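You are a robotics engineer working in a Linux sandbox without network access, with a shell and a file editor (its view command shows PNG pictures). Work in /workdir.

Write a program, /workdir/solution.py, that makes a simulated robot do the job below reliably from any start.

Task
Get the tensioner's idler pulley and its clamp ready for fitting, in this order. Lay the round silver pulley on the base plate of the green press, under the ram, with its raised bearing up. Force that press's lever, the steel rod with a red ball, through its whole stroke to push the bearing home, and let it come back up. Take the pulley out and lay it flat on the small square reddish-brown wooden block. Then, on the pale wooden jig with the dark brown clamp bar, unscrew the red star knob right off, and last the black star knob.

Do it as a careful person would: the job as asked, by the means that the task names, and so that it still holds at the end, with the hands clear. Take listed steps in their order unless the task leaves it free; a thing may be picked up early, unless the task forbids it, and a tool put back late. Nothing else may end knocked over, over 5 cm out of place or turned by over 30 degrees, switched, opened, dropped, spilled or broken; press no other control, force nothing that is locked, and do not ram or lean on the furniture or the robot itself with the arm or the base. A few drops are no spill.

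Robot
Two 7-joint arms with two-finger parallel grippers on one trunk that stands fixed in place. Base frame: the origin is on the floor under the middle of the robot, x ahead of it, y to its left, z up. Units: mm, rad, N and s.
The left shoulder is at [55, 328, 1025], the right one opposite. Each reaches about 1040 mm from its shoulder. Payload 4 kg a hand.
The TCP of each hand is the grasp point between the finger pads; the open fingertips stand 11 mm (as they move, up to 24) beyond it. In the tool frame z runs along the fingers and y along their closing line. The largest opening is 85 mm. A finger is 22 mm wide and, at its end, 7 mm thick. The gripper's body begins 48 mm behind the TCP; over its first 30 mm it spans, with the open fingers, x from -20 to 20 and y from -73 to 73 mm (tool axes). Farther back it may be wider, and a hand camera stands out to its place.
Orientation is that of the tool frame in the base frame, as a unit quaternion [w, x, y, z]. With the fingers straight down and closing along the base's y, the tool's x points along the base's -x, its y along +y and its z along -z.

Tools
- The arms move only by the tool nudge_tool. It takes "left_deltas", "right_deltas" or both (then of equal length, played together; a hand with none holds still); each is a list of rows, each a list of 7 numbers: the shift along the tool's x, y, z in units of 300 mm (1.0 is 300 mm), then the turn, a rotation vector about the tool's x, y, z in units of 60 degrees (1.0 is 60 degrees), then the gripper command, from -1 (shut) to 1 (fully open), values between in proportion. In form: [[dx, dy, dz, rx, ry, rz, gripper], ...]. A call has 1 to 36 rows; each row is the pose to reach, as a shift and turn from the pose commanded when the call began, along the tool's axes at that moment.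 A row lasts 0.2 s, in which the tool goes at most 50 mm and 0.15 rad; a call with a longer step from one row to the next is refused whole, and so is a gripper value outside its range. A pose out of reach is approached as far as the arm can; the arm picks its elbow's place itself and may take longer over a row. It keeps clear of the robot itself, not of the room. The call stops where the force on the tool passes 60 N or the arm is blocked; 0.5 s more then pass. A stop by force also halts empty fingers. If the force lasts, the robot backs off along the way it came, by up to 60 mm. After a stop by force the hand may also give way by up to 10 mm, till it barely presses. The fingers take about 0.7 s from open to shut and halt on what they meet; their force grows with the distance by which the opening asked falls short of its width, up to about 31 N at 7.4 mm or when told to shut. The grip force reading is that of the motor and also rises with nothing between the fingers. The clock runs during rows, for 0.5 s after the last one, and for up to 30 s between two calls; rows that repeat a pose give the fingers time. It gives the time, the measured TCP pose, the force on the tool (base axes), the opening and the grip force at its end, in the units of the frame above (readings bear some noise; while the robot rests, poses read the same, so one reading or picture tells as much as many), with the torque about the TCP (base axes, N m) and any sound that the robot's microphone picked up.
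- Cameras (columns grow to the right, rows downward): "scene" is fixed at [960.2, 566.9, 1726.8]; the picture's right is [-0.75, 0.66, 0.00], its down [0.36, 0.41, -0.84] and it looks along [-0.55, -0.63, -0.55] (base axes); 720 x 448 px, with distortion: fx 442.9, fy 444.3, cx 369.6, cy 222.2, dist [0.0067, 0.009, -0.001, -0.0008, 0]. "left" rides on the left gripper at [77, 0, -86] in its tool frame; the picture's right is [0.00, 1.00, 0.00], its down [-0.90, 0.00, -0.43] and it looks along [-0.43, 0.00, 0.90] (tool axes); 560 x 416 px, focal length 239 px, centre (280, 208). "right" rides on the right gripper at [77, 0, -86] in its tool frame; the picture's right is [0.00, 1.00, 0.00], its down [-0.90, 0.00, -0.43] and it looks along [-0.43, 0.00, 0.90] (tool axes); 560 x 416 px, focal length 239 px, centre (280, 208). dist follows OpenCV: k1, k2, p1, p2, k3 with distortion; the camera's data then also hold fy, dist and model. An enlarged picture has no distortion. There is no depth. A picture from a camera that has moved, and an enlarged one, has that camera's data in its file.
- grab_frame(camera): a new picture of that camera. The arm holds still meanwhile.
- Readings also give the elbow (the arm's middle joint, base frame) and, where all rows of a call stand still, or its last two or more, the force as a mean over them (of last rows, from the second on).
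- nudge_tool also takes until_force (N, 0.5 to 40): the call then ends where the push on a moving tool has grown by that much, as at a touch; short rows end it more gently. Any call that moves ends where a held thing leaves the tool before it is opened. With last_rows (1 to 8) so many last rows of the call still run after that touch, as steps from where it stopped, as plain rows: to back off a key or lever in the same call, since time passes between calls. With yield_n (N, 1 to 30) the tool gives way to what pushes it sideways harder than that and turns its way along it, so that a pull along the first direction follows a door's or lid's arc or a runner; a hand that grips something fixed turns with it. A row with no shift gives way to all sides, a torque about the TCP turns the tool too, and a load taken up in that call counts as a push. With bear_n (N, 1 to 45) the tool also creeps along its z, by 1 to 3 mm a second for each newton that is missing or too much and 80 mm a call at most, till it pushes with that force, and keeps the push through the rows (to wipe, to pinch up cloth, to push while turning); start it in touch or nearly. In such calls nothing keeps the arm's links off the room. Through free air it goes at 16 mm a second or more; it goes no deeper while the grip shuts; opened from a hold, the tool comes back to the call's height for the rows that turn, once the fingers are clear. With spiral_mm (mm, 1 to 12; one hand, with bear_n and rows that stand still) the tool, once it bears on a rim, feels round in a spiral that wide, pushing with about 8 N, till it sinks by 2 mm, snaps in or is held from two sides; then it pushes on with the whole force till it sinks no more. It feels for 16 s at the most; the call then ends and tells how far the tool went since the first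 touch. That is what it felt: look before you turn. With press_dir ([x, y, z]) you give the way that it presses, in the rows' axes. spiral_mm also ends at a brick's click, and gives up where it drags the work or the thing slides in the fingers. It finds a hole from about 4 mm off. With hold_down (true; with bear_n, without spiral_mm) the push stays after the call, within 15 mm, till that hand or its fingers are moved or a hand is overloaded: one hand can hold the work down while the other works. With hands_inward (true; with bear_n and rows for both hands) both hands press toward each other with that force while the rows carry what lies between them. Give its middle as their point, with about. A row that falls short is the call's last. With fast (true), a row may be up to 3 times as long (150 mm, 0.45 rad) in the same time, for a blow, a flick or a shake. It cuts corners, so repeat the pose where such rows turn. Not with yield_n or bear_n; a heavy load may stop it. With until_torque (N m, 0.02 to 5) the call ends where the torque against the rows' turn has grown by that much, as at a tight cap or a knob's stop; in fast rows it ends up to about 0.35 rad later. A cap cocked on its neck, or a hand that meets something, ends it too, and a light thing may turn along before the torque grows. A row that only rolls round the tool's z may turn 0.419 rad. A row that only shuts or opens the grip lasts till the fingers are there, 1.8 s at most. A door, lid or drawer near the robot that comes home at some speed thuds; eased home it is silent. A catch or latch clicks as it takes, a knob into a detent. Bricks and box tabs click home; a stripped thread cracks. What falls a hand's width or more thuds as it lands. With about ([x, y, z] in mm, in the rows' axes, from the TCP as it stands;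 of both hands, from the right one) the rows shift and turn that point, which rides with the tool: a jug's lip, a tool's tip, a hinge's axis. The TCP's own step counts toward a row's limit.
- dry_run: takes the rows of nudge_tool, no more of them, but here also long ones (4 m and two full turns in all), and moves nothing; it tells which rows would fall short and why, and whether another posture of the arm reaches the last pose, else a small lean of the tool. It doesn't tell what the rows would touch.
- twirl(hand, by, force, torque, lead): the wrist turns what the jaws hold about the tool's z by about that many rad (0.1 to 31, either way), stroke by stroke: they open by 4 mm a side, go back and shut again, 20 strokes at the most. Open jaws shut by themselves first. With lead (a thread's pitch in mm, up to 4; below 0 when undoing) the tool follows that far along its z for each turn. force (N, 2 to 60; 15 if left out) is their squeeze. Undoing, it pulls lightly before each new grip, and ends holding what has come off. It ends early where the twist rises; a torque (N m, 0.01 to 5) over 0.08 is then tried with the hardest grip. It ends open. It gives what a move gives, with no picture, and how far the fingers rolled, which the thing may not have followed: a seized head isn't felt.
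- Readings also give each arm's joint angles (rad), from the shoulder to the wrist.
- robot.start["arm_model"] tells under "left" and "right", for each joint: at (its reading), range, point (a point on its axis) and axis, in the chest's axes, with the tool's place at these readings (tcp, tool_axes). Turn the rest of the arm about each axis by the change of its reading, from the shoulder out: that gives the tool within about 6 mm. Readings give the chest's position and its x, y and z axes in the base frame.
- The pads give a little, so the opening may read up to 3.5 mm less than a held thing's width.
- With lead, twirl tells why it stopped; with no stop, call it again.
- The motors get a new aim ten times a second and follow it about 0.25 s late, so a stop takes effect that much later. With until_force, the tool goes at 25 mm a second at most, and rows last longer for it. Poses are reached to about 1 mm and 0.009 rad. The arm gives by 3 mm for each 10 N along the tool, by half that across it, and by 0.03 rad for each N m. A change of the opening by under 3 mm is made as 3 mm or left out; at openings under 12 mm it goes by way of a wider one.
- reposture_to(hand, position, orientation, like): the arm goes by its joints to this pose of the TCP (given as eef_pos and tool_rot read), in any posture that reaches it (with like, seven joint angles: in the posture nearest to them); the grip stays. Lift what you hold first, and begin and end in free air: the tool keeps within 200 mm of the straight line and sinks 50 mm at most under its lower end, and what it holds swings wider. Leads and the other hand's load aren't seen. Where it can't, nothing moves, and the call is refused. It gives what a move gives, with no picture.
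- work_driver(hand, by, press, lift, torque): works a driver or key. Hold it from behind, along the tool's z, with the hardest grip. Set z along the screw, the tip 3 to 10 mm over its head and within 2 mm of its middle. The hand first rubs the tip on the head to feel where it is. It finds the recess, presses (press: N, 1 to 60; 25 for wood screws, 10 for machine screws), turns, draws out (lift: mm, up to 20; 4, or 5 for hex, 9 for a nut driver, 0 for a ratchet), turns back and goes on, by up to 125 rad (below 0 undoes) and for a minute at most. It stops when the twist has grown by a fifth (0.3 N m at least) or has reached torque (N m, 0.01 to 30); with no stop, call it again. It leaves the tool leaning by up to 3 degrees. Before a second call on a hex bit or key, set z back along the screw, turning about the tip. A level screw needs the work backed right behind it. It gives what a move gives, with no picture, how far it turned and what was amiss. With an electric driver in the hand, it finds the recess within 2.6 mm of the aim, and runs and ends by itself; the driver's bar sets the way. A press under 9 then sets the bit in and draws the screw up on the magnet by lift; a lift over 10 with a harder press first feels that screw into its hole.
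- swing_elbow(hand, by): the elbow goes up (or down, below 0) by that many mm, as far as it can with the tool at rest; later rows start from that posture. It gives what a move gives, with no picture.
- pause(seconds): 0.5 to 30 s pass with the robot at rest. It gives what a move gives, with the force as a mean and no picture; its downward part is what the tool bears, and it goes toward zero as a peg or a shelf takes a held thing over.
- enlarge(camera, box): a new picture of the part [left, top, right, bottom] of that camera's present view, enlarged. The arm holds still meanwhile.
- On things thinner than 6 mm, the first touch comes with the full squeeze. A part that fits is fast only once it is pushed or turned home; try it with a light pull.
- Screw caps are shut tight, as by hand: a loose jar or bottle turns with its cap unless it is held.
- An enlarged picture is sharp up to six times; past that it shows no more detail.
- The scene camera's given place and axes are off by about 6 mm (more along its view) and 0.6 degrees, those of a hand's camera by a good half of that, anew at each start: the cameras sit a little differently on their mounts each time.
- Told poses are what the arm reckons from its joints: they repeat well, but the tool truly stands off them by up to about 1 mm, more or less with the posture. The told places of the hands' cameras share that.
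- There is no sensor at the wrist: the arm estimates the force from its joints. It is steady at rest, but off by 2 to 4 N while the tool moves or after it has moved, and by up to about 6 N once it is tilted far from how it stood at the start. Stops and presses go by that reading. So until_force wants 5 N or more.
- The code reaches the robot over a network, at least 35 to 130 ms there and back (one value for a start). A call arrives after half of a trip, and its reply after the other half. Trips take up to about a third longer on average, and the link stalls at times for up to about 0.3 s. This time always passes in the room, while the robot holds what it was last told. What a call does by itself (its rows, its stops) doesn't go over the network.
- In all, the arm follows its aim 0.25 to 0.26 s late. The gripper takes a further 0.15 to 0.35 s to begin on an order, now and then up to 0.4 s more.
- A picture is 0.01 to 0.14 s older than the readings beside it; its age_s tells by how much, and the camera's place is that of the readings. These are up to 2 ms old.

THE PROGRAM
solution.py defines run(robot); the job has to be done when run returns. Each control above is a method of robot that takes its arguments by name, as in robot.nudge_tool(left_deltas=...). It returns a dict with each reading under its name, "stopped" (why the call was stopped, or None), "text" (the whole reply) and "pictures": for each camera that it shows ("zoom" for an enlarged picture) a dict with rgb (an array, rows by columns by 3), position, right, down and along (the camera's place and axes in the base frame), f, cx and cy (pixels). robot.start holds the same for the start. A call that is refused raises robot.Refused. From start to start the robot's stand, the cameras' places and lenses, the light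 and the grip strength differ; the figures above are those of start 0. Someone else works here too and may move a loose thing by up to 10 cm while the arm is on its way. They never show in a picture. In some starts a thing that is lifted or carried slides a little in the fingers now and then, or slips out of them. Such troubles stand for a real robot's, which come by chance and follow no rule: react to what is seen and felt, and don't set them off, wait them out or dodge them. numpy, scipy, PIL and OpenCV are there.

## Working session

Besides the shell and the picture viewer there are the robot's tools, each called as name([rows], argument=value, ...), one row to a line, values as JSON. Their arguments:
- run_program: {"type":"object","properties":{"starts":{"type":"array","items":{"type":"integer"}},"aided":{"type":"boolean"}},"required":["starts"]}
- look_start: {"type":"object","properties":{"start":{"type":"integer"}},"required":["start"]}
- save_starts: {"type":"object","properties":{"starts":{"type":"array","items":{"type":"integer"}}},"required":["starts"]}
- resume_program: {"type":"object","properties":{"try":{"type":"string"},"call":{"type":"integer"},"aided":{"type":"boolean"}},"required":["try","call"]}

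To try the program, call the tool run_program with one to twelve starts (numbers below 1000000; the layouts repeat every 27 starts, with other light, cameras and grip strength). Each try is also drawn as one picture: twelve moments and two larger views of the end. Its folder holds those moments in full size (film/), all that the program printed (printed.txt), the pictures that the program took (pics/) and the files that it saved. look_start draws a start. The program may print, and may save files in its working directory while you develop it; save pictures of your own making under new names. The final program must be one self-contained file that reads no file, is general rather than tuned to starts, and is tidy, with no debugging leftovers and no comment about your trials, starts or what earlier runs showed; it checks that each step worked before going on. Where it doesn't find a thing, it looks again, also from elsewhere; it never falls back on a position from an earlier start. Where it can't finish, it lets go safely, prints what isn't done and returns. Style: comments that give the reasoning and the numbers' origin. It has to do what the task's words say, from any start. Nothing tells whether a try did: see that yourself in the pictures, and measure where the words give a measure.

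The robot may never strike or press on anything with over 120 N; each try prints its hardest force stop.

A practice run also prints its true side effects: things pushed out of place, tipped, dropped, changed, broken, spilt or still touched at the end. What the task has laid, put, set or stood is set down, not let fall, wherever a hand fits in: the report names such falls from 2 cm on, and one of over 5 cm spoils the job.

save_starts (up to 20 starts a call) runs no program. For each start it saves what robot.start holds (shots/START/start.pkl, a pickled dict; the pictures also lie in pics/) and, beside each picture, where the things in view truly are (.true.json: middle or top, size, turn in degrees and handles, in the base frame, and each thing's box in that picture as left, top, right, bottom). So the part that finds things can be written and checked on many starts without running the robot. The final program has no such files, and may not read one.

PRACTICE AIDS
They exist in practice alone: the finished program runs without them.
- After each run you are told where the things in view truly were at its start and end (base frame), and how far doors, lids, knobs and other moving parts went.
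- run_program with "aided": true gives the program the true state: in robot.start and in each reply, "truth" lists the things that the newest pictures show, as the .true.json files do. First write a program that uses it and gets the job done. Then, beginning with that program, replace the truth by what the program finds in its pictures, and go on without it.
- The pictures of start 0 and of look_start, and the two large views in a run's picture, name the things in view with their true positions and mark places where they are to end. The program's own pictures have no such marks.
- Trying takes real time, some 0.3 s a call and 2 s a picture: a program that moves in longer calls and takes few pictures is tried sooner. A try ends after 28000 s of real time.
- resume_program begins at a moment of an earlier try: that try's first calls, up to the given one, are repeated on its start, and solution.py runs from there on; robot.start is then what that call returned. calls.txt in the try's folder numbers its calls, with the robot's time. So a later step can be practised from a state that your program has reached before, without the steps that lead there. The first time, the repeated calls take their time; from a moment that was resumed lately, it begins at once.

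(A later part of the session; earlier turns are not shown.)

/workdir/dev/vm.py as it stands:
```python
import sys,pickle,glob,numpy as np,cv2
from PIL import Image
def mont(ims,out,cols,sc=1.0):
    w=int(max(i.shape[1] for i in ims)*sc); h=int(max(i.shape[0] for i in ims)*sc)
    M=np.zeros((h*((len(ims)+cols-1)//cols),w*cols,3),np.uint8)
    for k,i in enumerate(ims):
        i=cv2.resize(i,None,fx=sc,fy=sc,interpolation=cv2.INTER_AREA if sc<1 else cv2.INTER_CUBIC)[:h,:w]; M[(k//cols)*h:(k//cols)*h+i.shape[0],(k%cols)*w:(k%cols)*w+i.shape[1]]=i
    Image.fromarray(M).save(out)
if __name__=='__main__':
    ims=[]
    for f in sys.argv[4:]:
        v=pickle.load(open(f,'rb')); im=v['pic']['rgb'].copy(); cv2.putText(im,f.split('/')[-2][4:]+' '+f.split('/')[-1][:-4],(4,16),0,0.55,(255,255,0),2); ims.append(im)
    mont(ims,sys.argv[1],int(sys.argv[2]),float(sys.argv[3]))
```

```bash
cd /workdir && cat dev/c_job_old.py; cat dev/b_truth.py; cat dev/data.py
```

```text
# ---------------------------------------------------------------- the job

def pulley_grasp(foot, azimuth, dip):
    """The pose that takes a pulley by its rim, the pads' lowest corners 2 mm over what it lies on."""
    d = np.radians(dip)
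    return foot + UP * (2 + fingertip(2 * PULLEY_RADIUS) * np.sin(d) + 11 * np.cos(d)), slant(azimuth, dip)


def carried(parts, foot, place, axes):
    """A round thing that stands at foot, as spheres in the frame of the tool that holds it."""
    spheres = []
    for part in parts:
        radius = min(part.corner, (part.z[1] - part.z[0]) / 2)
        for azimuth in range(0, 360, 30):
            centre = foot + heading(azimuth) * (part.corner - radius) + UP * np.mean(part.z)
            spheres.append([*((centre - place) @ axes), radius])
    return np.array(spheres)


def around(value, reach, step):
    """value, then values ever farther to both sides of it."""
    return [value + k * step for k in sorted(range(-reach // step, reach // step + 1), key=abs)]


class Job:
    def __init__(self, robot):
        self.robot, self.reading = robot, robot.start
        self.left, self.right = Arm(self, "left", 1), Arm(self, "right", -1)
        self.eyes = Eyes(robot)
        self.things = {}
        self.knobs_on = ["red", "black"]

    def obstacles(self, without=()):
        return [thing for name, thing in self.things.items() if name not in without]

    @property
    def press(self):
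        return self.things["press"]

    @property
    def inward(self):
        """The azimuth that leads in under the ram from the press's open side."""
        return self.press.yaw - 90

    def park(self, arm):
        """High on the arm's own side, out of the other's way, with the camera on the work."""
        arm.go(np.array([480.0, 430.0 * arm.side, BENCH + 260]), slant(-60 * arm.side, 60))

    # ---- looking

    def survey(self):
        views = [self.eyes.view(name, self.robot.start["pictures"][name]) for name in ("scene", "left", "right")]
        press = self.eyes.press(views[:1], None)
        if press is None:
            raise Trouble("the green press is not to be seen")
        self.things["press"] = press
        self.left.reposture(press.at(-210, 360, 220), slant(self.inward, 45))
        view = self.eyes.look(self.left)
        self.things["press"] = self.eyes.press([view], press)
        self.things["lever"] = Thing(LEVER, self.press.origin, self.press.yaw)
        self.things["vise"] = self.eyes.vise([view, views[0], views[2]], None)
        for name in ("pulley", "block", "jig"):
            self.things[name] = self.eyes.find(name, view, None, self)
        self.left.go(self.press.at(0, 170, 110), slant(self.inward + 10, 30))
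        self.things["press"] = self.eyes.press([self.eyes.look(self.left)], self.press)

    def see(self, arm, name):
        """Look for a loose thing from where the hand is, and note its place if it is there."""
        thing = self.eyes.find(name, self.eyes.look(arm), self.things.get(name), self)
        if thing is not None:
            self.things[name] = thing
        return thing

    def seek(self, arm, name):
        thing = self.see(arm, name)
        if thing is None:
            raise Trouble(f"the {name} is not to be seen")
        return thing

    # ---- the pulley

    def rim_pose(self, foot, dip, without):
        """A pose for the left hand round a pulley at foot, with room to come and go, or None."""
        things, best = self.obstacles(without), None
        for azimuth in around(self.inward + 10, 90, 10):
            place, axes = pulley_grasp(foot, azimuth, dip)
            places, turns = trace([(place, axes), *self.rim_exit(place, axes)], 10.0)
            spheres = hand_spheres(OPEN)
            body = spheres[spheres[:, 2] < -15]
            room = min(clearance(things, places, turns, body).min(),
                       clearance(things, places + 10 * UP, turns, spheres).min(),
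                       clearance(things, places, turns, spheres).min() + 6)
            if room > 4:
                angles = [self.left.joints.posture(p, axes) for p in places[[0, -1]]]
                if all(q is not None for q in angles):
                    score = min(room, 8) + 20 * min(0.5, *map(self.left.joints.spare, angles))
                    if best is None or score > best[0] + 1:
                        best = score, place, axes
                    if score > 17:
                        break
        return best and best[1:]

    @staticmethod
    def rim_exit(place, axes):
        """From a grasp, back till the fingers are past the rim's widest part, then up to where it is seen well."""
        back = -heading(azimuth_of(axes[:, 2] + axes[:, 0] * 0.1))
        return [(place + back * 25 + UP * 6, axes), (place + back * 70 + UP * 22, axes)]

    def plan_hop(self, pulley, goals):
        """The first of the goals that the pulley can be taken to in one grasp: (grasp, goal, release)."""
        for goal in goals:
            for dip in (20, 30, 40, 55, 70, 85):
                grasp = self.rim_pose(pulley.origin, dip, ["pulley"])
                release = grasp and self.rim_pose(goal, dip, ["pulley"])
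                if release:
                    return grasp, goal, release
        raise Trouble("the hand has no room round the pulley")

    def take_pulley(self, goals):
        """Grip the pulley and lift it; the goal and release pose that this grip allows."""
        arm = self.left
        for _ in range(5):
            pulley = self.things["pulley"]
            grasp, goal, release = self.plan_hop(pulley, goals())
            close, hover = self.rim_exit(*grasp)
            if np.linalg.norm(arm.place - grasp[0]) > 20:
                arm.go(*hover)
                seen = self.seek(arm, "pulley")
                if np.linalg.norm(seen.origin - pulley.origin) > 12:
                    continue
                shift = seen.origin - pulley.origin
                grasp, pulley = (grasp[0] + shift, grasp[1]), seen
                arm.follow([(close[0] + shift, grasp[1])], self.obstacles())
                if arm.feel(grasp[0], 10):
                    arm.follow([hover], [])
                    self.seek(arm, "pulley")
                    continue
            else:
                arm.follow([grasp], self.obstacles())
            seen = self.see(arm, "pulley")
            if seen is not None and np.linalg.norm(seen.origin - pulley.origin) < 6:
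                arm.grip(SHUT)
                if 70 < arm.gap < 83:
                    arm.load = carried(PULLEY, seen.origin, arm.place, arm.axes)
                    del self.things["pulley"]
                    return seen, goal, release
                arm.grip(OPEN)
            arm.follow([close, hover], self.obstacles())
            self.seek(arm, "pulley")
        raise Trouble("the pulley could not be gripped")

    def set_down(self, arm, place):
        """Lower what the hand holds till it touches, at a place or a little under it; False if nothing is there."""
        last = np.inf
        for _ in range(4):
            if not arm.feel(place - 8 * UP, 6, 3.0):
                return False
            if arm.place[2] < place[2] + 2 or arm.place[2] > last - 1:
                return True
            last = arm.place[2]
        return True

    def hop(self, goals, target=None):
        """Move the pulley once, and look where it lies afterwards."""
        arm = self.left
        try:
            self.carry(goals, target)
        except Dropped:
            arm.grip(OPEN)
            arm.follow([(arm.place + 15 * UP, arm.axes)], [])
            arm.follow(self.rim_exit(arm.place, arm.axes)[1:], self.obstacles())
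        self.seek(arm, "pulley")

    def carry(self, goals, target):
        arm = self.left
        pulley, goal, (place, axes) = self.take_pulley(goals)
        dip = np.degrees(np.arcsin(-axes[2, 2]))
        arm.follow([(arm.place + 10 * UP, arm.axes)], [])
        for _ in range(4):
            if target is None:
                break
            back = -heading(azimuth_of(axes[:, 2]))
            arm.go(place + 120 * back + 22 * UP, axes)
            moved = self.seek(arm, target).at(0, 0, BLOCK_TOP) - goal
            goal = goal + moved
            if np.linalg.norm(moved) < 15:
                place = place + moved
                break
            place, axes = self.rim_pose(goal, dip, [])
        arm.go(place + 10 * UP, axes)
        if target:
            self.see(arm, target)
        self.eyes.find("pulley", self.eyes.look(arm), Thing(PULLEY, goal + 10 * UP), self)
        if not self.set_down(arm, place):
            raise Trouble("nothing under the pulley")
        arm.grip(OPEN)
        arm.load = None
        self.things["pulley"] = Thing(PULLEY, goal)
        arm.follow(self.rim_exit(arm.place, axes), self.obstacles())

    def lay_under_ram(self):
        anvil, front = self.press.at(0, 0, PLATE_TOP), self.press.at(0, 44, PLATE_TOP)
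        for _ in range(8):
            if np.linalg.norm(self.things["pulley"].origin - anvil) < 3:
                return
            self.hop(lambda: [anvil, front])
        raise Trouble("the pulley does not come to lie under the ram")

    def lay_on_block(self):
        def top():
            return self.things["block"].at(0, 0, BLOCK_TOP)

        for _ in range(6):
            self.hop(lambda: [top()], "block")
            self.see(self.left, "block")
            if np.linalg.norm(self.things["pulley"].origin - top()) < 8:
                return
        raise Trouble("the pulley does not come to lie on the block")

    # ---- the lever

    def swing(self, start, end, step):
        angles = np.linspace(start, end, int(np.ceil(abs(end - start) / step)) + 1)[1:]
        poses = [lever_pose(self.press, angle) for angle in (*angles, end)]
        return self.right.play(poses, lever_pose(self.press, start))

    def work_lever(self):
        arm = self.right
        self.park(self.left)
        ball, axes = lever_pose(self.press, 0)
        arm.reposture(np.array([480.0, -430.0, BENCH + 260]), slant(30, 45))
        arm.go(ball - 80 * axes[:, 2], axes)
        self.eyes.lever(self.eyes.look(arm), self.press)
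        arm.follow([(ball, axes)], self.obstacles())
        arm.grip(SHUT)
        if abs(arm.gap - 2 * BALL_RADIUS) > 5:
            raise Trouble("the lever's ball is not in the hand")
        self.see(self.left, "pulley")
        sent = 75.0
        stopped = self.swing(0, sent, 3)
        reached = lever_angle(self.press, arm.place)
        while not stopped and sent < 120:
            step = 7 if sent < 105 else 2
            stopped = self.swing(sent, sent + step, 1.5)
            sent += step
            before, reached = reached, lever_angle(self.press, arm.place)
            if reached - before < 0.3 * step and sent - reached > 5:
                break
        print("lever", sent, reached)
        self.swing(reached if stopped else sent, 1, 3)
        arm.grip(OPEN)
        arm.follow([(ball - 70 * axes[:, 2], axes)], [self.things["lever"]])
        self.eyes.lever(self.eyes.look(arm), self.press)

    # ---- the knobs

    def hold_pose(self, arm, jig, end):
        """Shut fingertips on a corner of the jig's base at one end: (contact pose, None if there is no room)."""
        spheres, things, best = hand_spheres(SHUT), self.obstacles(), None
        knob = jig.at(-end * 45, 0, 0)
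        turner = Thing([disc(65, (60, 110)), disc(100, (110, 450))], knob)
        outward = jig.yaw + (180 if end > 0 else 0)
        for corner, azimuth, dip in product((-1, 1), around(outward, 70, 10), (35, 45)):
            axes = slant(azimuth, dip)
            place = jig.at(70 * end, 27 * corner, JIG_TOP) - axes @ [-11, 0, fingertip(SHUT)]
            room = clearance([*things, turner], [place + UP * h for h in (25, 50)], [axes] * 2, spheres).min()
            room = min(room, clearance([*things, turner], place, axes, spheres[spheres[:, 2] < -20])[0])
            if room > 8 and (best is None or min(room, 20) + 28 > best[0]):
                angles = arm.joints.posture(place, axes)
                if angles is not None:
                    score = min(room, 20) + 40 * min(arm.joints.spare(angles), 0.7)
                    if best is None or score > best[0]:
                        best = score, place, axes
        if best is None:
            raise Trouble("no room to hold the jig")
        return best[1:]

    def hold_jig(self, arm, end):
        for _ in range(4):
            jig = self.things["jig"]
            place, axes = self.hold_pose(arm, jig, end)
            arm.order = SHUT
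            arm.go(place + 50 * UP, axes)
            seen = self.seek(arm, "jig")
            shift = seen.at(70 * end, 0, 0) - jig.at(70 * end, 0, 0)
            if np.linalg.norm(shift) > 12 or abs((seen.yaw - jig.yaw + 180) % 360 - 180) > 10:
                continue
            place = place + shift
            arm.follow([(place + 12 * UP, axes)], self.obstacles())
            if self.set_down(arm, place) and abs(arm.place[2] - place[2]) < 6:
                arm.play([(arm.place, arm.axes)] * 6, bear_n=20, hold_down=True, press_dir=(-UP @ axes).tolist())
                return
            arm.follow([(place + 50 * UP, axes)], [])
        raise Trouble("the jig could not be held")

    def unscrew(self, colour):
        jig = self.things["jig"]
        end = -np.sign(KNOB_AT[colour])
        knob = jig.at(KNOB_AT[colour], 0, KNOB_TOP)
        turner, holder = (self.left, self.right) if knob[1] > jig.origin[1] else (self.right, self.left)
        outward = azimuth_of(knob - turner.joints.points[1])
        waiting = np.array([450.0, knob[1] + 260 * turner.side, BENCH + 240])
        turner.reposture(waiting, slant(outward, 75))
        self.hold_jig(holder, end)
        axes = slant(outward, 90)
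        turner.order = 56.0
        for _ in range(3):
            turner.go(knob + 45 * UP, axes)
            seen = self.seek(turner, "jig").at(KNOB_AT[colour], 0, KNOB_TOP)
            knob, moved = seen, apart(seen, knob)
            if moved < 10:
                break
        turner.follow([(knob + 26 * UP, axes)], self.obstacles())
        if turner.feel(knob + UP, 10):
            raise Trouble("fingers met the knob")
        self.see(turner, "jig")
        for _ in range(16):
            stopped = turner.call("twirl", hand=turner.name, by=-5.0, force=40, lead=-1.25)
            if stopped and "come off" in stopped:
                break
            self.see(turner, "jig")
            turner.play([(knob + 2 * UP, slant(azimuth_of(turner.axes[:, 0]), 90))] * 2)
        else:
            raise Trouble(f"the {colour} knob does not come off")
        turner.order = SHUT
        self.knobs_on.remove(colour)
        jig = self.things["jig"] = Thing(jig_parts(self.knobs_on), self.things["jig"].origin, self.things["jig"].yaw)
        self.see(turner, "jig")
        turner.follow([(turner.place + 12 * UP, turner.axes)], [])
        holder.follow([(holder.place + 40 * UP, holder.axes)], [])
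        self.park(holder)
        self.eyes.find("knob", self.eyes.look(turner), None, self)
        spot = jig.at(KNOB_AT[colour], -80, 0)
        axes = turner.axes
        turner.follow([(np.array([spot[0], spot[1], turner.place[2]]), axes), (spot + 45 * UP, axes)], self.obstacles())
        self.set_down(turner, spot + 22 * UP)
        turner.grip(56.0)
        self.things[colour] = Thing(knob_parts(colour), spot)
        turner.follow([(turner.place + 70 * UP, axes)], self.obstacles())
        self.eyes.find("knob", self.eyes.look(turner), None, self)


def run(robot):
    job = Job(robot)
    try:
        job.survey()
        job.lay_under_ram()
        job.work_lever()
        job.lay_on_block()
        job.unscrew("red")
        job.unscrew("black")
        job.park(job.left)
    except (Trouble, robot.Refused) as trouble:
        print("not done:", trouble)
    job.eyes.look(job.left)

import pickle, time
np.set_printoptions(precision=1, suppress=True, linewidth=200)
LOGF = open('log.txt', 'w')
def LOG(arm, control, a):
    r = arm.job.reading
    n = len(a.get(arm.name + '_deltas', []))
    extra = {k: v for k, v in a.items() if k in ('until_force', 'bear_n')}
    txt = [l for l in r['text'].split('\n') if not l.startswith(('right_', 'left_', 'chest', 'time', 'stops so', 'left joints', 'right joints'))]
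    print('%.1f' % r['time_s'], arm.name[0], control[:5], n, extra or '', arm.place, 'F', arm.read('wrist_force'), 'gap', arm.gap, 'q', arm.read('joint angles'), txt or '', file=LOGF, flush=True)
class Eyes:
    def __init__(s, robot): s.robot = robot; s.n = 0; s.T = {}; s.note(robot.start['truth']); s.jig0 = None
    def note(s, truth):
        for t in truth:
            if t['name'] != 'star knob':
                old = s.T.get(t['name'])
                if old and t['name'] in ('idler pulley', 'cherry foot block', 'clamping jig') and (old['centre'] != t['centre'] or old['yaw'] != t['yaw']):
                    print('   TRUE', t['name'], t['centre'], t['yaw'], t['tilt'], file=LOGF)
                s.T[t['name']] = t
    def view(s, name, pic): return dict(pic=pic, cam=name, truth=s.robot.start['truth'], gap=85.3)
    def look(s, arm):
        r = s.robot.grab_frame(camera=arm.name); s.note(r['truth'])
        return dict(pic=r['pictures'][arm.name], cam=arm.name, truth=r['truth'], place=arm.place, axes=arm.axes, gap=arm.gap, held=arm.load is not None)
    def dump(s, view, what, near, knobs=None):
        s.n += 1
        pickle.dump(dict(view, what=what, near=near and (near.origin, near.yaw), all=dict(s.T), knobs=knobs), open('v%03d_%s.pkl' % (s.n, what), 'wb'))
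        print('   look', s.n, what, [(t['centre'], t['tilt']) for t in view['truth'] if t['name'] == 'star knob'] if what in ('jig', 'knob') else '', file=LOGF)
    def press(s, views, near):
        s.dump(views[0], 'press', near)
        return Thing(PRESS, np.array(s.T['arbor press anvil']['top']) - 40 * UP)
    def vise(s, views, near): return Thing(VISE, np.array(s.T['arbor press anvil']['top']) + [-340, -68, -40])
    def lever(s, view, press): s.dump(view, 'lever', press); return 0
    def find(s, name, view, near, job):
        s.dump(view, name, near, list(job.knobs_on))
        if name == 'knob': return None
        t = s.T[{'pulley': 'idler pulley', 'block': 'cherry foot block', 'jig': 'clamping jig'}[name]]
        parts = {'pulley': PULLEY, 'block': BLOCK, 'jig': jig_parts(job.knobs_on)}[name]
        return Thing(parts, [*t['centre'][:2], t['foot_top_z'][0]], t['yaw'])
import pickle,glob,sys
exec(open('src/a_core.py').read()); exec(open('src/b_view.py').read())
from PIL import Image
sys.path.insert(0,'dev')
from vm import mont
np.set_printoptions(precision=2,suppress=True,linewidth=200)
def dumps(pat): 
    for f in sorted(glob.glob(pat)): yield f,pickle.load(open(f,'rb'))
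def true_things(v):
    T=v['all']; o={}
    A=np.array(T['arbor press anvil']['top'])-40*UP
    o['press']=Thing(PRESS,A); o['vise']=Thing(VISE,A+[-340,-68,0])
    for n,k,p in(('pulley','idler pulley',PULLEY),('block','cherry foot block',BLOCK),('jig','clamping jig',jig_parts(['red','black'] if v.get('knobs') is None else v['knobs']))):
        if k in T: t=T[k]; o[n]=Thing(p,[*t['centre'][:2],t['foot_top_z'][0]],t['yaw'])
    return o
def start_view(s,cam):
    import json
    d=pickle.load(open(f'shots/{s}/start.pkl','rb'))
    T={}
    for c in('scene','left','right'):
        for t in json.load(open(f'shots/{s}/pics/000_{c}.true.json'))['things']: T[t['name']]=t
    v=dict(pic=d['pictures'][cam],cam=cam,all=T,knobs=None,held=False)
    if cam!='scene':
        w,x,y,z=d[cam+'_tool_rot']; v.update(place=np.array(d[cam+'_eef_pos']),axes=Rotation.from_quat([x,y,z,w]).as_matrix(),gap=d[cam+'_finger_gap'])
    return v
_MOUNT={}
def mount(s,cam='left'):
    if (s,cam) not in _MOUNT:
        best=(np.zeros(6),0)
        vs=[v for f,v in dumps(f'runs/*_start{s}/v*.pkl') if v['cam']==cam and v['gap']>84.5 and 'place' in v] if cam=='right' or s>=40 else []
        vs=vs[::-1]+[start_view(s,cam)] if s<40 else vs
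        for v in vs:
            r=mount_error(View(v['pic']),v['place'],v['axes'])
            if r[1]>best[1]: best=r
            if best[1]>0.85: break
        _MOUNT[s,cam]=best
    return _MOUNT[s,cam][0]
def cview(v,s,cal=True):
    V=View(v['pic'])
    if v['cam']!='scene':
        R=v['axes']
        if cal: x=mount(s,v['cam']); V.eye=V.eye+R@x[:3]; V.axes=turn(R@x[3:])@V.axes
        V.hide_own_hand(v['place'],R,np.clip(v['gap'],0,85))
    return V
def start_of(f): return int(f.split('_start')[1].split('/')[0])
```

```bash
cd /workdir && ls runs runs/013_start1 runs/013_start1/film runs/014_start17 && cat dev/t8.py dev/t7.py dev/t7s.py dev/vm.py dev/showmaps.py dev/ov.py && head -c 3500 runs/013_start1/log.txt
```

```text
runs:
003_start0
004_start0
005_start0
006_start0
007_start0
008_start0
009_start0
010_start0
011_start0
012_start1
012_start2
012_start24
012_start5
013_start1
013_start2
013_start24
013_start3
013_start5
013_start7
014_start10
014_start12
014_start15
014_start17
014_start20
014_start26
014_start27
014_start28
014_start31
014_start35
014_start39
014_start9

runs/013_start1:
calls.txt
film
film.png
log.txt
pics
printed.txt
solution.py
v001_press.pkl
v002_press.pkl
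v003_pulley.pkl
v004_block.pkl
v005_jig.pkl
v006_press.pkl
v007_pulley.pkl
v008_pulley.pkl
v009_pulley.pkl
v010_pulley.pkl
v011_pulley.pkl
v012_pulley.pkl
v013_pulley.pkl
v014_pulley.pkl
v015_lever.pkl
v016_pulley.pkl
v017_lever.pkl
v018_pulley.pkl
v019_pulley.pkl
v020_block.pkl
v021_block.pkl
v022_pulley.pkl
v023_pulley.pkl
v024_block.pkl
v025_jig.pkl
v026_jig.pkl
v027_jig.pkl
v028_jig.pkl
v029_jig.pkl
v030_jig.pkl
v031_jig.pkl
v032_jig.pkl
v033_jig.pkl
v034_jig.pkl
v035_jig.pkl
v036_knob.pkl
v037_knob.pkl

runs/013_start1/film:
00_0s.png
01_20s.png
02_38s.png
03_50s.png
04_79s.png
05_90s.png
06_115s.png
07_134s.png
08_224s.png
09_293s.png
10_389s.png
11_431s.png

runs/014_start17:
calls.txt
film
film.png
log.txt
pics
printed.txt
solution.py
v001_startscene.pkl
v002_startleft.pkl
v003_startright.pkl
v004_overview.pkl
v005_survey.pkl
v006_press.pkl
v007_press.pkl
v008_pulley.pkl
v009_block.pkl
v010_jig.pkl
v011_jig.pkl
v012_jig.pkl
exec(open('dev/data.py').read())
import time
R=[]
for f,v in [*dumps('runs/014_*/v00[4589]*.pkl'),*dumps('runs/013_*/v*_pulley.pkl')][int(sys.argv[1])::2]:
    s=start_of(f)
    if v['held'] or 'idler pulley' not in [t['name'] for t in v['truth']]: continue
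    if 'arbor press anvil' not in v['all']: v['all']['arbor press anvil']={'top':[730,-10,940]}
    T=true_things(v); V=cview(v,s); P=T['pulley'].origin; t0=time.time(); d=np.linalg.norm(P-V.eye)
    p=find_pulley(V,T['press'].origin if d>300 else P+[30,20,0],400 if d>300 else 140); dt=time.time()-t0
    n=int(f.split('/v')[1][:3]); lev=[int(g.split('/v')[1][:3]) for g in glob.glob(f'runs/013_start{s}/v*_lever.pkl')]
    home='013' in f and n>max(lev)
    if p is None or p.off(T['pulley'])>(2.5 if d<300 else 7) or (d<300 and bearing_home(V,p)!=home) or dt>2.5: print(f[5:],'d %d'%d,p and (p.origin-P,p.tilt,bearing_home(V,p),np.ravel(pulley_marks(V,np.r_[p.origin,p.tilt][None],1.2))),home,'%.1fs'%dt)
    if p: R.append([d,pulley_marks(V,np.r_[p.origin,p.tilt][None],1.2)[0][0],dt])
R=np.array(R); print(len(R),'lip',np.percentile(R[:,1],[0,5,50]),'t',R[:,2].mean())
for f,v in list(dumps('runs/013_*/v*_lever.pkl'))[int(sys.argv[1])::2]:
    V=cview(v,0,False); p=true_things(v)['press']; print([round(float(V.mean(V.maps['red'],lever_pose(p,a)[0]+ring(9.3,0,24)@V.axes.T)),2) for a in(0,3,6)],end=' ')
exec(open('dev/data.py').read())
def err(t,T,sym=360): return np.r_[(t.origin-T.origin)[:2],(t.yaw-T.yaw+sym/2)%sym-sym/2] if t else np.full(3,np.nan)
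R={}
for s in (31,9,17,26,10,12,15,20,27,28,35,39)[int(sys.argv[1])::2]:
  for f,v in dumps(f'runs/014_start{s}/v*.pkl'):
    w=v['what']; n=int(f.split('/v')[1][:3])
    if 'arbor press anvil' not in v['all']: v['all']['arbor press anvil']={'top':[730,-10,940]}
    T=true_things(v); V=cview(v,s)
    def note(k,t,q,sym=360): R.setdefault('%02d %s %s'%(n,w,k),[]).append([s,*err(t,T[k],sym),q])
    if w in('overview','survey','startscene'):
        p,q=find_outline(V,PRESS,[650,0],500,range(-60,61,30)); note('press',p,q)
    if w in('overview','survey'): note('vise',*find_outline(V,VISE,[450,-100],500,range(-60,61,30)))
    if w=='press': p2,q=fit_outline(V,p,2.0); note('press',p2,q)
    if w in('overview','survey','block'): note('block',*find_outline(V,BLOCK,T['press'].origin,450,(0,30,60)),90)
    if w in('overview','survey','jig'):
        t,q=find_outline(V,T['jig'].parts,T['press'].origin,550); note('jig',t,q)
        if n>10 and t:
            c='black' if n==11 else 'red'; k0=t.at(KNOB_AT[c],0,BAR_TOP); T['k0']=T['k1']=Thing([],T['jig'].at(KNOB_AT[c],0,BAR_TOP))
            note('k0',Thing([],k0),q); note('k1',*fit_outline(V,Thing(knob_parts(c),k0),2.0,False))
pickle.dump(R,open('/tmp/r%s.pkl'%sys.argv[1],'wb'))
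import pickle,numpy as np
np.set_printoptions(precision=1,suppress=True)
A,B=[pickle.load(open(f'/tmp/r{k}.pkl','rb')) for k in(0,1)]
for k in A:
    X=np.array(A[k]+B.get(k,[])); e=X[:,1:4]; i=X[:,4].argmin()
    print('%-22s'%k,'mean',np.nanmean(e,0),'sd',np.nanstd(e,0),'max',np.nanmax(np.abs(e),0),'q med %.2f min %.2f (%d)'%(np.median(X[:,4]),X[i,4],X[i,0]),'lost',np.isnan(e[:,0]).sum())
import sys,pickle,glob,numpy as np,cv2
from PIL import Image
def mont(ims,out,cols,sc=1.0):
    w=int(max(i.shape[1] for i in ims)*sc); h=int(max(i.shape[0] for i in ims)*sc)
    M=np.zeros((h*((len(ims)+cols-1)//cols),w*cols,3),np.uint8)
    for k,i in enumerate(ims):
        i=cv2.resize(i,None,fx=sc,fy=sc,interpolation=cv2.INTER_AREA if sc<1 else cv2.INTER_CUBIC)[:h,:w]; M[(k//cols)*h:(k//cols)*h+i.shape[0],(k%cols)*w:(k%cols)*w+i.shape[1]]=i
    Image.fromarray(M).save(out)
if __name__=='__main__':
    ims=[]
    for f in sys.argv[4:]:
        v=pickle.load(open(f,'rb')); im=v['pic']['rgb'].copy(); cv2.putText(im,f.split('/')[-2][4:]+' '+f.split('/')[-1][:-4],(4,16),0,0.55,(255,255,0),2); ims.append(im)
    mont(ims,sys.argv[1],int(sys.argv[2]),float(sys.argv[3]))
exec(open('dev/data.py').read())
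COL=dict(green=(0,200,0),blue=(0,0,255),steel=(200,200,255),cherry=(255,140,0),brown=(130,60,130),red=(255,0,0),black=(0,90,90),wood=(70,60,30))
def showmap(V):
    im=sum(V.maps[c][...,None]*np.array(k) for c,k in COL.items())*(0.4+0.6*V.free[...,None]); return np.clip(im,0,255).astype(np.uint8)
if __name__=='__main__':
    a=[];b=[]
    for f in sys.argv[1:]:
        f=glob.glob(f'runs/{f}*')[0]; v=pickle.load(open(f,'rb')); V=cview(v,start_of(f)); a.append(v['pic']['rgb']); b.append(showmap(V))
    mont(a+b,'pics/m0.png',len(a),min(1,3.4/len(a)))
exec(open('dev/data.py').read())
def overlay(v,V,things,Z=2):
    im=cv2.resize(v['pic']['rgb'],None,fx=Z,fy=Z,interpolation=cv2.INTER_CUBIC); im=(255*(im/255.)**0.7).astype(np.uint8)
    for t in things:
        for p in t.parts:
            pts=t.origin+corners(p)@t.axes.T
            if V.depth(pts).min()>5: cv2.polylines(im,[cv2.convexHull(((V.project(pts)+.5)*Z).astype(np.int32))],True,(255,255,0) if p.colour else (255,0,255),1)
    return im
if __name__=='__main__':
    P2=[Part((-64,64),(-150,69),(0,38),7,'green'),Part((-30,30),(-147,-77),(30,250),6,'green'),Part((-36,36),(-147,28.5),(132,250),6,'green')]
    ims=[]
    for f,crop in (('014_start10/v005',(0,0,560,230)),('014_start10/v007',(0,0,560,300)),('014_start26/v001',(230,200,720,448)),('013_start5/v001',(170,130,500,400))):
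        f=glob.glob(f'runs/{f}*')[0]; v=pickle.load(open(f,'rb'))
        if 'arbor press anvil' not in v['all']: v['all']['arbor press anvil']={'top':[730,-10,940]}
        V=cview(v,start_of(f)); T=true_things(v)
        if v['cam']=='scene': t,q=find_outline(V,BLOCK,[600,0],600); V.eye=V.eye-(t.origin-T['block'].origin)
        im=overlay(v,V,[Thing(P2,T['press'].origin),T['vise'],T['block']]); ims.append(im[2*crop[1]:2*crop[3],2*crop[0]:2*crop[2]])
    mont(ims,'pics/m0.png',2,0.85)
   look 1 press 
13.7 l repos 0  [ 470.4  200.  1120.1] F [ 0.9 -1.3  2.9] gap 85.1 q [-0.7  0.4 -0.6  1.6 -0.6  1.4  1.8] 
   look 2 press 
   look 3 pulley 
   look 4 block 
   look 5 jig [([370.0, 106.0, 941.0], 0), ([370.0, 16.0, 941.0], 0)]
16.4 l nudge 10  [ 679.2    8.  1009.7] F [ 0.9 -2.7  3.7] gap 85.1 q [-0.2  0.9 -0.6  1.3 -0.7  0.8  1.7] 
   look 6 press 
20.1 l nudge 12  [ 484.8 -113.8  939.4] F [ 3.2 -4.   4.4] gap 85.1 q [-0.2  1.2 -1.4  2.1 -0.7 -0.8  1.7] 
   look 7 pulley 
21.8 l nudge 5  [ 507.6 -153.2  924.3] F [ 3.2 -3.1  2.5] gap 85.1 q [-0.1  1.2 -1.4  2.  -0.7 -0.8  1.7] 
23.7 l nudge 7 {'until_force': 10} [ 519.9 -175.5  917.7] F [ 2.9 -2.5  3.8] gap 85.1 q [-0.   1.3 -1.4  1.9 -0.7 -0.7  1.7] 
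   look 8 pulley 
25.4 l nudge 1  [ 519.9 -175.2  917.9] F [ 3.  -2.1  4. ] gap 77.1 q [-0.   1.3 -1.4  1.9 -0.7 -0.7  1.7] 
26.4 l nudge 2  [ 520.6 -175.1  927. ] F [ 2.6 -3.1  0.4] gap 76.8 q [-0.   1.2 -1.4  1.9 -0.7 -0.7  1.7] 
30.4 l nudge 17  [ 679.6 -115.3  969.8] F [ 2.2 -3.1 -0.3] gap 76.8 q [ 0.1  0.9 -0.4  1.2 -0.9  0.7  1.7] 
   TRUE idler pulley [680.0, -116.0, 963.0] -20.0 1
   look 9 pulley 
32.3 l nudge 7 {'until_force': 6} [ 679.5 -116.   958.2] F [ 1.5 -3.7  4.6] gap 76.8 q [ 0.1  1.  -0.4  1.2 -0.9  0.7  1.8] ["stopped in row 7 (left hand): the force on the tool changed by as much as was asked; the commanded pose now lies on the row's line, as far along as the tool got"]
33.5 l nudge 1  [ 679.4 -116.   958.2] F [ 1.5 -4.1  4.4] gap 85.1 q [ 0.1  1.  -0.4  1.2 -0.9  0.7  1.8] 
35.4 l nudge 7  [667.9 -47.7 980.7] F [ 2.1 -4.2  3.8] gap 85.1 q [-0.1  0.9 -0.5  1.3 -0.9  0.8  1.8] 
   TRUE idler pulley [680.0, -117.0, 951.0] -19.0 0
   look 10 pulley 
36.7 l nudge 2  [667.7 -47.5 977.9] F [ 2.3 -3.2  2.4] gap 85.1 q [-0.2  1.  -0.6  1.4 -1.1  0.7  2.1] 
   look 11 pulley 
38.3 l nudge 5  [674.4 -92.8 962.5] F [ 1.1 -1.9  4. ] gap 85.1 q [-0.1  1.1 -0.6  1.3 -1.1  0.7  2.1] 
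40.2 l nudge 7 {'until_force': 10} [ 680.8 -116.8  956.8] F [ 2.5 -3.1  4.3] gap 85.1 q [-0.   1.1 -0.6  1.3 -1.1  0.7  2. ] 
   look 12 pulley 
42.2 l nudge 1  [ 680.6 -116.5  957.2] F [ 2.6 -3.1  4.3] gap 76.4 q [-0.   1.1 -0.6  1.3 -1.1  0.7  2. ] 
42.9 l nudge 1  [ 680.9 -116.7  966.4] F [ 2.1 -2.6 -0.1] gap 76.4 q [-0.   1.1 -0.6  1.3 -1.1  0.7  2. ] 
44.5 l nudge 5  [ 680.  -159.5  967. ] F [ 1.1 -1.7  1.3] gap 76.4 q [ 0.1  1.1 -0.6  1.2 -1.1  0.6  2. ] 
   TRUE idler pulley [680.0, -159.0, 961.0] -19.0 0
   look 13 pulley 
46.5 l nudge 7 {'until_force': 6} [ 679.7 -160.7  957.4] F [ 1.6 -1.9  4.4] gap 73.9 q [ 0.1  1.1 -0.6  1.2 -1.1  0.6  2. ] ["stopped in row 7 (left hand): the force on the tool changed by as much as was asked; the commanded pose now lies on the row's line, as far along as the tool got"]
47.7 l nudge 1  [ 680.4 -159.7  957.4] F [ 1.4 -2.1  4.3] gap 85.1 q [ 0.1  1.1 -0.6  1.2 -1.1  0.6  2. ] 
49.6 l nudge 7  [667.4 -91.2 979.3] F [ 1.6 -4.   2.9] gap 85.1 q [-0.1  1.  -0.7  1.4 -1.1  0.7  2.1] 
   TRUE idler pulley [680.0, -159.0, 951.0] -13.0 0
   look 14 pulley 
54.1 l nudge 19  [ 480.5  430.2 1161.2] F [ 2.4 -2.2  2.3] gap 85.1 q [-0.7  0.2 -0.2  1.3 -0.5  1.6  1.6] 
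66.5 r repos 0  [ 480.1 -429.9 1160. ] F [-1.1 -2.1  0.1] gap 85.1 q [-1.3  0.  -0.6  1.8 -0.8  1.2  1.5] 
69.0 r nudge 9  [ 549.4 -266.2 1312.1] F [-0.9 -2.6 -2.5] gap 85.1 q [-1.4 -0.7 -0.8  2.2 -2.2  0.7  1.4] 
   look 15 lever 
71.5 r nudge 9  [ 630.4 -266.9 1313.5] F [ 0.4 -0.9 -2.1] gap 85.1 q [-1.7 -0.6 -1.2  2.  -2.3  0.7  1.5] 
73.0 r 
```

View /workdir/start0/pics/000_scene.png

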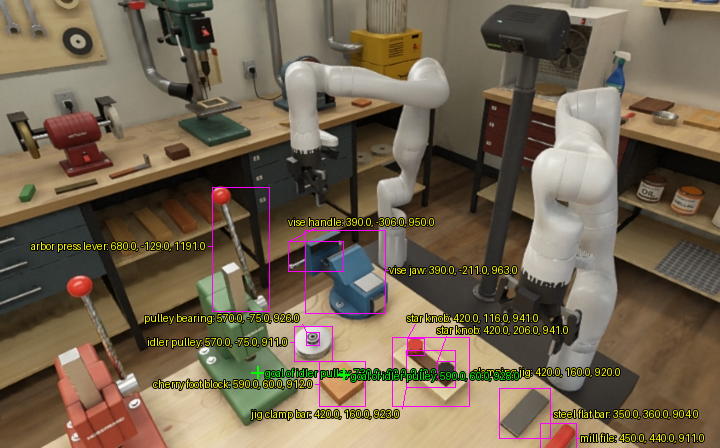

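View /workdir/runs/013_start1/film.png

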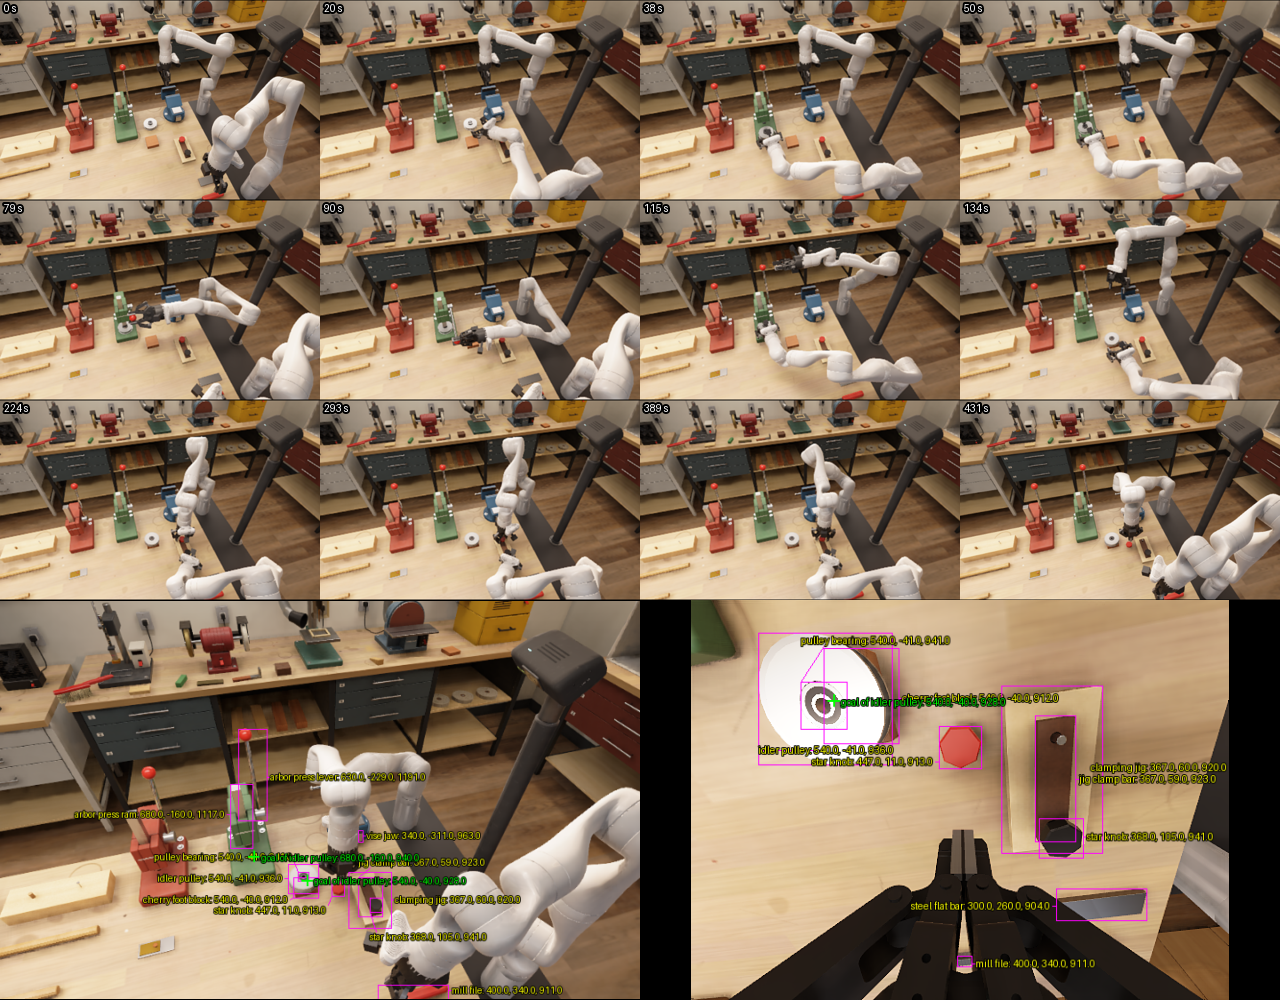

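```bash
cd /workdir && tail -c +3500 runs/013_start1/log.txt | cut -c1-330 | head -90; cat runs/013_start1/printed.txt
```

```text
 nudge 1  [ 630.1 -267.2 1313.4] F [-0.6 -1.9 -1.9] gap 33.6 q [-1.7 -0.6 -1.2  2.  -2.3  0.7  1.5] 
   look 16 pulley 
78.8 r nudge 26  [ 629.9    7.4 1214. ] F [ 1.7 -0.9  0.8] gap 33.6 q [-1.5 -1.3 -1.2  1.8 -1.9  0.4  1.7] 
80.6 r nudge 6  [ 629.8   18.4 1194.8] F [ 2.4 -1.9  8. ] gap 33.6 q [-1.5 -1.4 -1.2  1.8 -1.9  0.4  1.7] 
82.3 r nudge 6  [ 629.9   29.2 1169.6] F [ 3.4 -3.3 11.5] gap 33.6 q [-1.5 -1.4 -1.2  1.8 -1.9  0.4  1.8] 
84.1 r nudge 6  [ 629.8   37.6 1142.3] F [ 3.4 -0.2 12.1] gap 33.6 q [-1.5 -1.5 -1.2  1.8 -2.   0.4  1.8] 
85.9 r nudge 6  [ 629.9   42.8 1113.3] F [ 5.2 -0.1 13.5] gap 33.6 q [-1.5 -1.6 -1.2  1.8 -2.   0.4  1.9] 
87.6 r nudge 6  [ 630.1   44.4 1083.8] F [ 3.9  2.3 12.5] gap 33.6 q [-1.5 -1.7 -1.2  1.8 -2.   0.4  2. ] 
88.8 r nudge 3  [ 629.9   44.3 1079.1] F [ 6.7  2.5 16.2] gap 33.6 q [-1.5 -1.7 -1.2  1.8 -2.   0.4  2. ] ['heard: thud']
89.9 r nudge 3  [ 630.    43.9 1078.6] F [ 8.1  3.1 27.1] gap 33.6 q [-1.5 -1.7 -1.2  1.8 -2.   0.4  2. ] 
91.1 r nudge 3  [ 630.1   43.5 1078.1] F [11.3  5.7 36.9] gap 33.6 q [-1.5 -1.7 -1.2  1.8 -2.   0.4  2. ] 
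98.8 r nudge 36  [ 629.9 -227.5 1322.2] F [ 1.  -4.4 -0.9] gap 33.6 q [-1.6 -0.7 -1.1  2.  -2.3  0.6  1.5] 
100.2 r nudge 4  [ 630.  -263.4 1314.5] F [-1.  -2.5 -5.1] gap 33.6 q [-1.7 -0.7 -1.2  2.  -2.3  0.7  1.5] 
101.9 r nudge 1  [ 629.6 -263.6 1315.2] F [ 0.1 -1.4 -2.2] gap 84.7 q [-1.7 -0.7 -1.2  2.  -2.3  0.7  1.5] 
103.9 r nudge 7  [ 560.5 -266.6 1312.9] F [-0.2 -1.7 -1.8] gap 84.7 q [-1.4 -0.7 -0.9  2.2 -2.2  0.7  1.4] 
   look 17 lever 
108.7 l nudge 20  [666.5 -90.7 976.7] F [ 1.6 -1.9  2.7] gap 85.1 q [-0.1  1.  -0.7  1.3 -1.   0.7  2. ] 
   look 18 pulley 
110.3 l nudge 5  [ 675.6 -133.8  962.7] F [ 3.4 -2.1  3.3] gap 85.1 q [-0.   1.1 -0.6  1.3 -1.1  0.6  2. ] 
112.3 l nudge 7 {'until_force': 10} [ 679.9 -159.3  956.8] F [ 1.6 -1.3  2.8] gap 85.1 q [ 0.1  1.1 -0.6  1.2 -1.1  0.6  2. ] 
   look 19 pulley 
114.3 l nudge 1  [ 680.2 -158.9  957.5] F [ 2.3 -1.4  2.9] gap 73.9 q [ 0.1  1.1 -0.6  1.2 -1.1  0.6  2. ] 
115.2 l nudge 1  [ 680.2 -158.5  966.6] F [ 2.4 -1.8  0.6] gap 73.9 q [ 0.1  1.1 -0.6  1.2 -1.1  0.6  2. ] 
120.0 l nudge 21  [518.3  78.2 963.4] F [ 2.9 -4.1  1. ] gap 73.9 q [-0.6  0.9 -0.8  2.  -1.2  0.7  2.5] 
   TRUE idler pulley [519.0, 77.0, 957.0] -13.0 0
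   look 20 block 
122.6 l nudge 10  [540.8 -41.  951.2] F [ 0.5 -2.4  1.1] gap 73.9 q [-0.4  1.  -0.9  1.9 -1.4  0.4  2.6] 
   TRUE idler pulley [541.0, -42.0, 945.0] -13.0 0
   look 21 block 
   look 22 pulley 
124.4 l nudge 6 {'until_force': 6} [540.  -40.4 942.7] F [ 1.4 -3.2  4.5] gap 73.9 q [-0.4  1.  -0.9  1.9 -1.4  0.4  2.7] ["stopped in row 5 (left hand): the force on the tool changed by as much as was asked; the commanded pose now lies on the row's line, as far along as the tool got"]
125.6 l nudge 1  [540.  -40.4 942.7] F [ 1.5 -3.2  4.5] gap 85.1 q [-0.4  1.  -0.9  1.9 -1.4  0.4  2.7] 
127.5 l nudge 7  [528.3  29.  964.6] F [ 1.4 -4.1  3. ] gap 85.1 q [-0.5  0.9 -0.9  1.9 -1.2  0.6  2.5] 
   TRUE idler pulley [540.0, -41.0, 936.0] -13.0 0
   look 23 pulley 
   look 24 block 
134.2 r repos 0  [ 450.3 -244.8 1139.5] F [-1.1  0.7  0.2] gap 84.7 q [-0.   0.1 -0.1  1.5 -0.2  1.4  0.8] 
137.6 l nudge 13  [351.  140.3 991.3] F [1.  0.2 1.7] gap 0.0 q [-0.5  0.7 -0.7  1.7 -0.4  1.4  2.2] 
   look 25 jig [([370.0, 106.0, 941.0], 0), ([370.0, 16.0, 941.0], 0)]
139.1 l nudge 4  [351.3 140.  952.2] F [-2.4 -0.2  4.2] gap 0.0 q [-0.5  0.8 -0.7  1.8 -0.4  1.3  2.3] 
140.9 l nudge 7 {'until_force': 6} [351.7 139.8 940.5] F [-1.7 -0.5  4.8] gap 0.0 q [-0.4  0.8 -0.7  1.8 -0.4  1.3  2.3] ["stopped in row 6 (left hand): the force on the tool changed by as much as was asked; the commanded pose now lies on the row's line, as far along as the tool got"]
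142.7 l nudge 6 {'bear_n': 20} [351.8 139.9 940.3] F [-1.7  1.1 20. ] gap 0.0 q [-0.4  0.8 -0.7  1.8 -0.4  1.3  2.3] 
145.3 r nudge 10  [370.4  15.6 998.7] F [ 0.5 -0.3  0.5] gap 56.0 q [ 0.6  0.4 -0.3  1.5  0.1  1.3 -0.1] 
   look 26 jig [([370.0, 106.0, 941.0], 0), ([370.0, 16.0, 941.0], 0)]
146.3 r nudge 2  [369.4  14.1 980.2] F [-0.9  0.6 -0.8] gap 56.0 q [ 0.6  0.4 -0.3  1.5  0.2  1.2 -0.1] 
148.3 r nudge 7 {'until_force': 10} [370.1  15.9 955.5] F [0.5 1.6 0.7] gap 56.0 q [ 0.6  0.5 -0.3  1.6  0.2  1.1 -0.1] 
   look 27 jig [([370.0, 16.0, 941.0], 0), ([370.0, 106.0, 941.0], 0)]
184.2 r twirl 0  [370.4  16.1 957.5] F [ 0.1 -0.2 -0.4] gap 53.2 q [ 0.3  0.6 -0.8  1.6  0.4  1.2  1.5] ['fingers rolled: -4.992', 'strokes: 4']
   look 28 jig [([371.0, 15.0, 942.0], 0), ([370.0, 106.0, 941.0], 0)]
185.7 r nudge 2  [369.9  15.2 956.1] F [-0.7  0.5 -0.1] gap 56.4 q [ 0.3  0.6 -0.8  1.6  0.4  1.2  1.5] 
223.8 r twirl 0  [370.8  14.2 957.4] F [-0.7  1.4  0.2] gap 52.4 q [ 0.5  0.5 -0.4  1.6  0.2  1.1  0.4] ['fingers rolled: -4.992', 'strokes: 4']
   look 29 jig [([370.0, 14.0, 943.0], 0), ([370.0, 106.0, 941.0], 0)]
224.8 r nudge 2  [370.   15.1 956.2] F [ 0.1  0.6 -0.1] gap 56.4 q [ 0.5  0.5 -0.4  1.6  0.2  1.1  0.4] 
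252.8 r twirl 0  [370.3  14.3 957.8] F [-0.3  0.8  0.5] gap 52.4 q [ 0.3  0.6 -0.9  1.6  0.5  1.2  2. ] ['fingers rolled: -4.992', 'strokes: 3']
   TRUE clamping jig [370.0, 59.0, 920.0] 90.0 0
   look 30 jig [([369.0, 14.0, 944.0], 0), ([370.0, 105.0, 941.0], 0)]
254.3 r nudge 2  [370.5  15.  956. ] F [-0.7  0.7 -0.3] gap 56.4 q [ 0.3  0.6 -0.9  1.6  0.5  1.2  2. ] 
292.6 r twirl 0  [369.6  14.2 958. ] F [-0.2  0.2  0.9] gap 52.4 q [ 0.5  0.5 -0.6  1.6  0.3  1.2  0.9] ['fingers rolled: -4.992', 'strokes: 3']
   look 31 jig [([369.0, 15.0, 945.0], 0), ([370.0, 105.0, 941.0], 0)]
293.6 r nudge 2  [369.4  15.  955.8] F [-0.6 -0.3 -0.4] gap 56.4 q [ 0.5  0.5 -0.6  1.6  0.3  1.1  0.9] 
321.4 r twirl 0  [368.8  15.  956.8] F [-1.1  0.8 -0.3] gap 52.4 q [ 0.2  0.7 -1.1  1.6  0.6  1.3  2.4] ['fingers rolled: -4.992', 'strokes: 3']
   TRUE clamping jig [369.0, 59.0, 920.0] 90.0 0
   look 32 jig [([369.0, 15.0, 946.0], 0), ([370.0, 105.0, 941.0], 0)]
322.4 r nudge 2  [370.   15.3 955.8] F [-0.4  0.4 -0.4] gap 56.4 q [ 0.2  0.7 -1.1  1.6  0.6  1.3  2.4] 
359.8 r twirl 0  [368.6  15.5 957.3] F [0.2 0.2 0.2] gap 52.4 q [ 0.4  0.6 -0.8  1.6  0.4  1.2  1.3] ['fingers rolled: -4.992', 'strokes: 3']
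   TRUE clamping jig [369.0, 59.0, 920.0] 89.0 0
   look 33 jig [([369.0, 14.0, 947.0], 0), ([370.0, 105.0, 941.0], 0)]
361.3 r nudge 2  [370.4  14.9 956. ] F [0.  0.5 1.7] gap 56.4 q [ 0.4  0.6 -0.8  1.6  0.4  1.2  1.3] 
388.8 r twirl 0  [369.8  14.5 956.7] F [-0.9  0.1  0.1] gap 52.4 q [ 0.2  0.8 -1.2  1.6  0.8  1.4  2.9] ['fingers rolled: -4.992', 'strokes: 3']
   look 34 jig [([369.0, 13.0, 948.0], 0), ([370.0, 105.0, 941.0], 0)]
389.9 r nudge 2  [369.7  15.5 955.9] F [-1.   0.7  0.8] gap 56.4 q [ 0.2  0.8 -1.2  1.6  0.8  1.4  2.9] 
410.3 r twirl 0  [367.9  13.4 961.4] F [-0.2  0.4 -0.2] gap 35.9 q [ 0.1  0.9 -1.4  1.6  0.8  1.4  3. ] ['fingers rolled: -3.316', 'strokes: 2', 'stopped: it has come off its thread and is still held']
   look 35 jig [([368.0, 14.0, 954.0], 0), ([370.0, 105.0, 941.0], 0)]
411.1 r nudge 1  [367.4  13.9 973.8] F [-0.3  1.4 -0.2] gap 35.9 q [ 0.1  0.8 -1.4  1.5  0.8  1.5  3. ] 
412.3 l nudge 3  [351.6 139.9 974.5] F [-2.1 -1.6  1.3] gap 0.0 q [-0.5  0.7 -0.7  1.8 -0.4  1.3  2.2] 
413.2 l nudge 2  [351.9 139.5 980.5] F [-2.3 -0.5  1.7] gap 0.0 q [-0.5  0.7 -0.7  1.7 -0.4  1.4  2.2] 
416.6 l nudge 13  [ 481.   429.9 1159.4] F [ 1.  -2.1  1.8] gap 0.0 q [-0.9  0.3 -0.4  1.3 -0.4  1.6  1.6] 
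   look 36 knob [([368.0, 15.0, 966.0], 0), ([370.0, 105.0, 941.0], 0)]
418.8 r nudge 8  [448.7  12.5 945.1] F [-0.6  1.9 -0.4] gap 35.9 q [ 0.1  1.1 -1.6  1.4  1.1  1.7  3. ] 
421.4 r nudge 11 {'until_force': 6} [448.1  12.8 923.5] F [-1.1  0.   1. ] gap 35.9 q [ 0.1  1.1 -1.6  1.4  1.1  1.6  3. ] ["stopped in row 10 (right hand): the force on the tool changed by as much as was asked; the commanded pose now lies on the row's line, as far along as the tool got"]
422.5 r nudge 1  [448.3  12.7 923.4] F [-0.9  0.4  0.9] gap 56.4 q [ 0.1  1.1 -1.6  1.4  1.1  1.6  3. ] 
424.3 r nudge 6  [448.2  13.  993.7] F [0.  0.3 0.5] gap 56.4 q [ 0.1  1.1 -1.7  1.3  1.1  1.8  3.1] 
   TRUE clamping jig [367.0, 60.0, 920.0] 88.0 0
   look 37 knob [([447.0, 11.0, 913.0], 0), ([368.0, 105.0, 941.0], 0)]
427.1 l repos 0  [ 450.5  363.7 1140.1] F [ 2.  -1.   0.6] gap 0.0 q [-0.5  0.1 -0.3  1.5 -0.2  1.4  0.9] 
429.6 r nudge 36  [ 447.    13.2 1064.2] F [-1.4  0.2 -1.1] gap 0.0 q [ 0.2  1.1 -1.9  1.1  1.3  2.   3.1] ['right hand out of reach, approached as far as the arm can: row 3 (row 3: joint 6, 7 at its end (1 is at the shoulder); short by 21.0 mm and 0.0 rad)']
430.6 r nudge 2  [ 452.1   45.1 1040.5] F [-0.5  1.6  1.2] gap 0.0 q [ 0.3  1.2 -1.9  1.1  1.3  2.1  3.1] 
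lever 116.0 109.15715150910107
not done: the right arm did not get where it was sent (out of reach)
```

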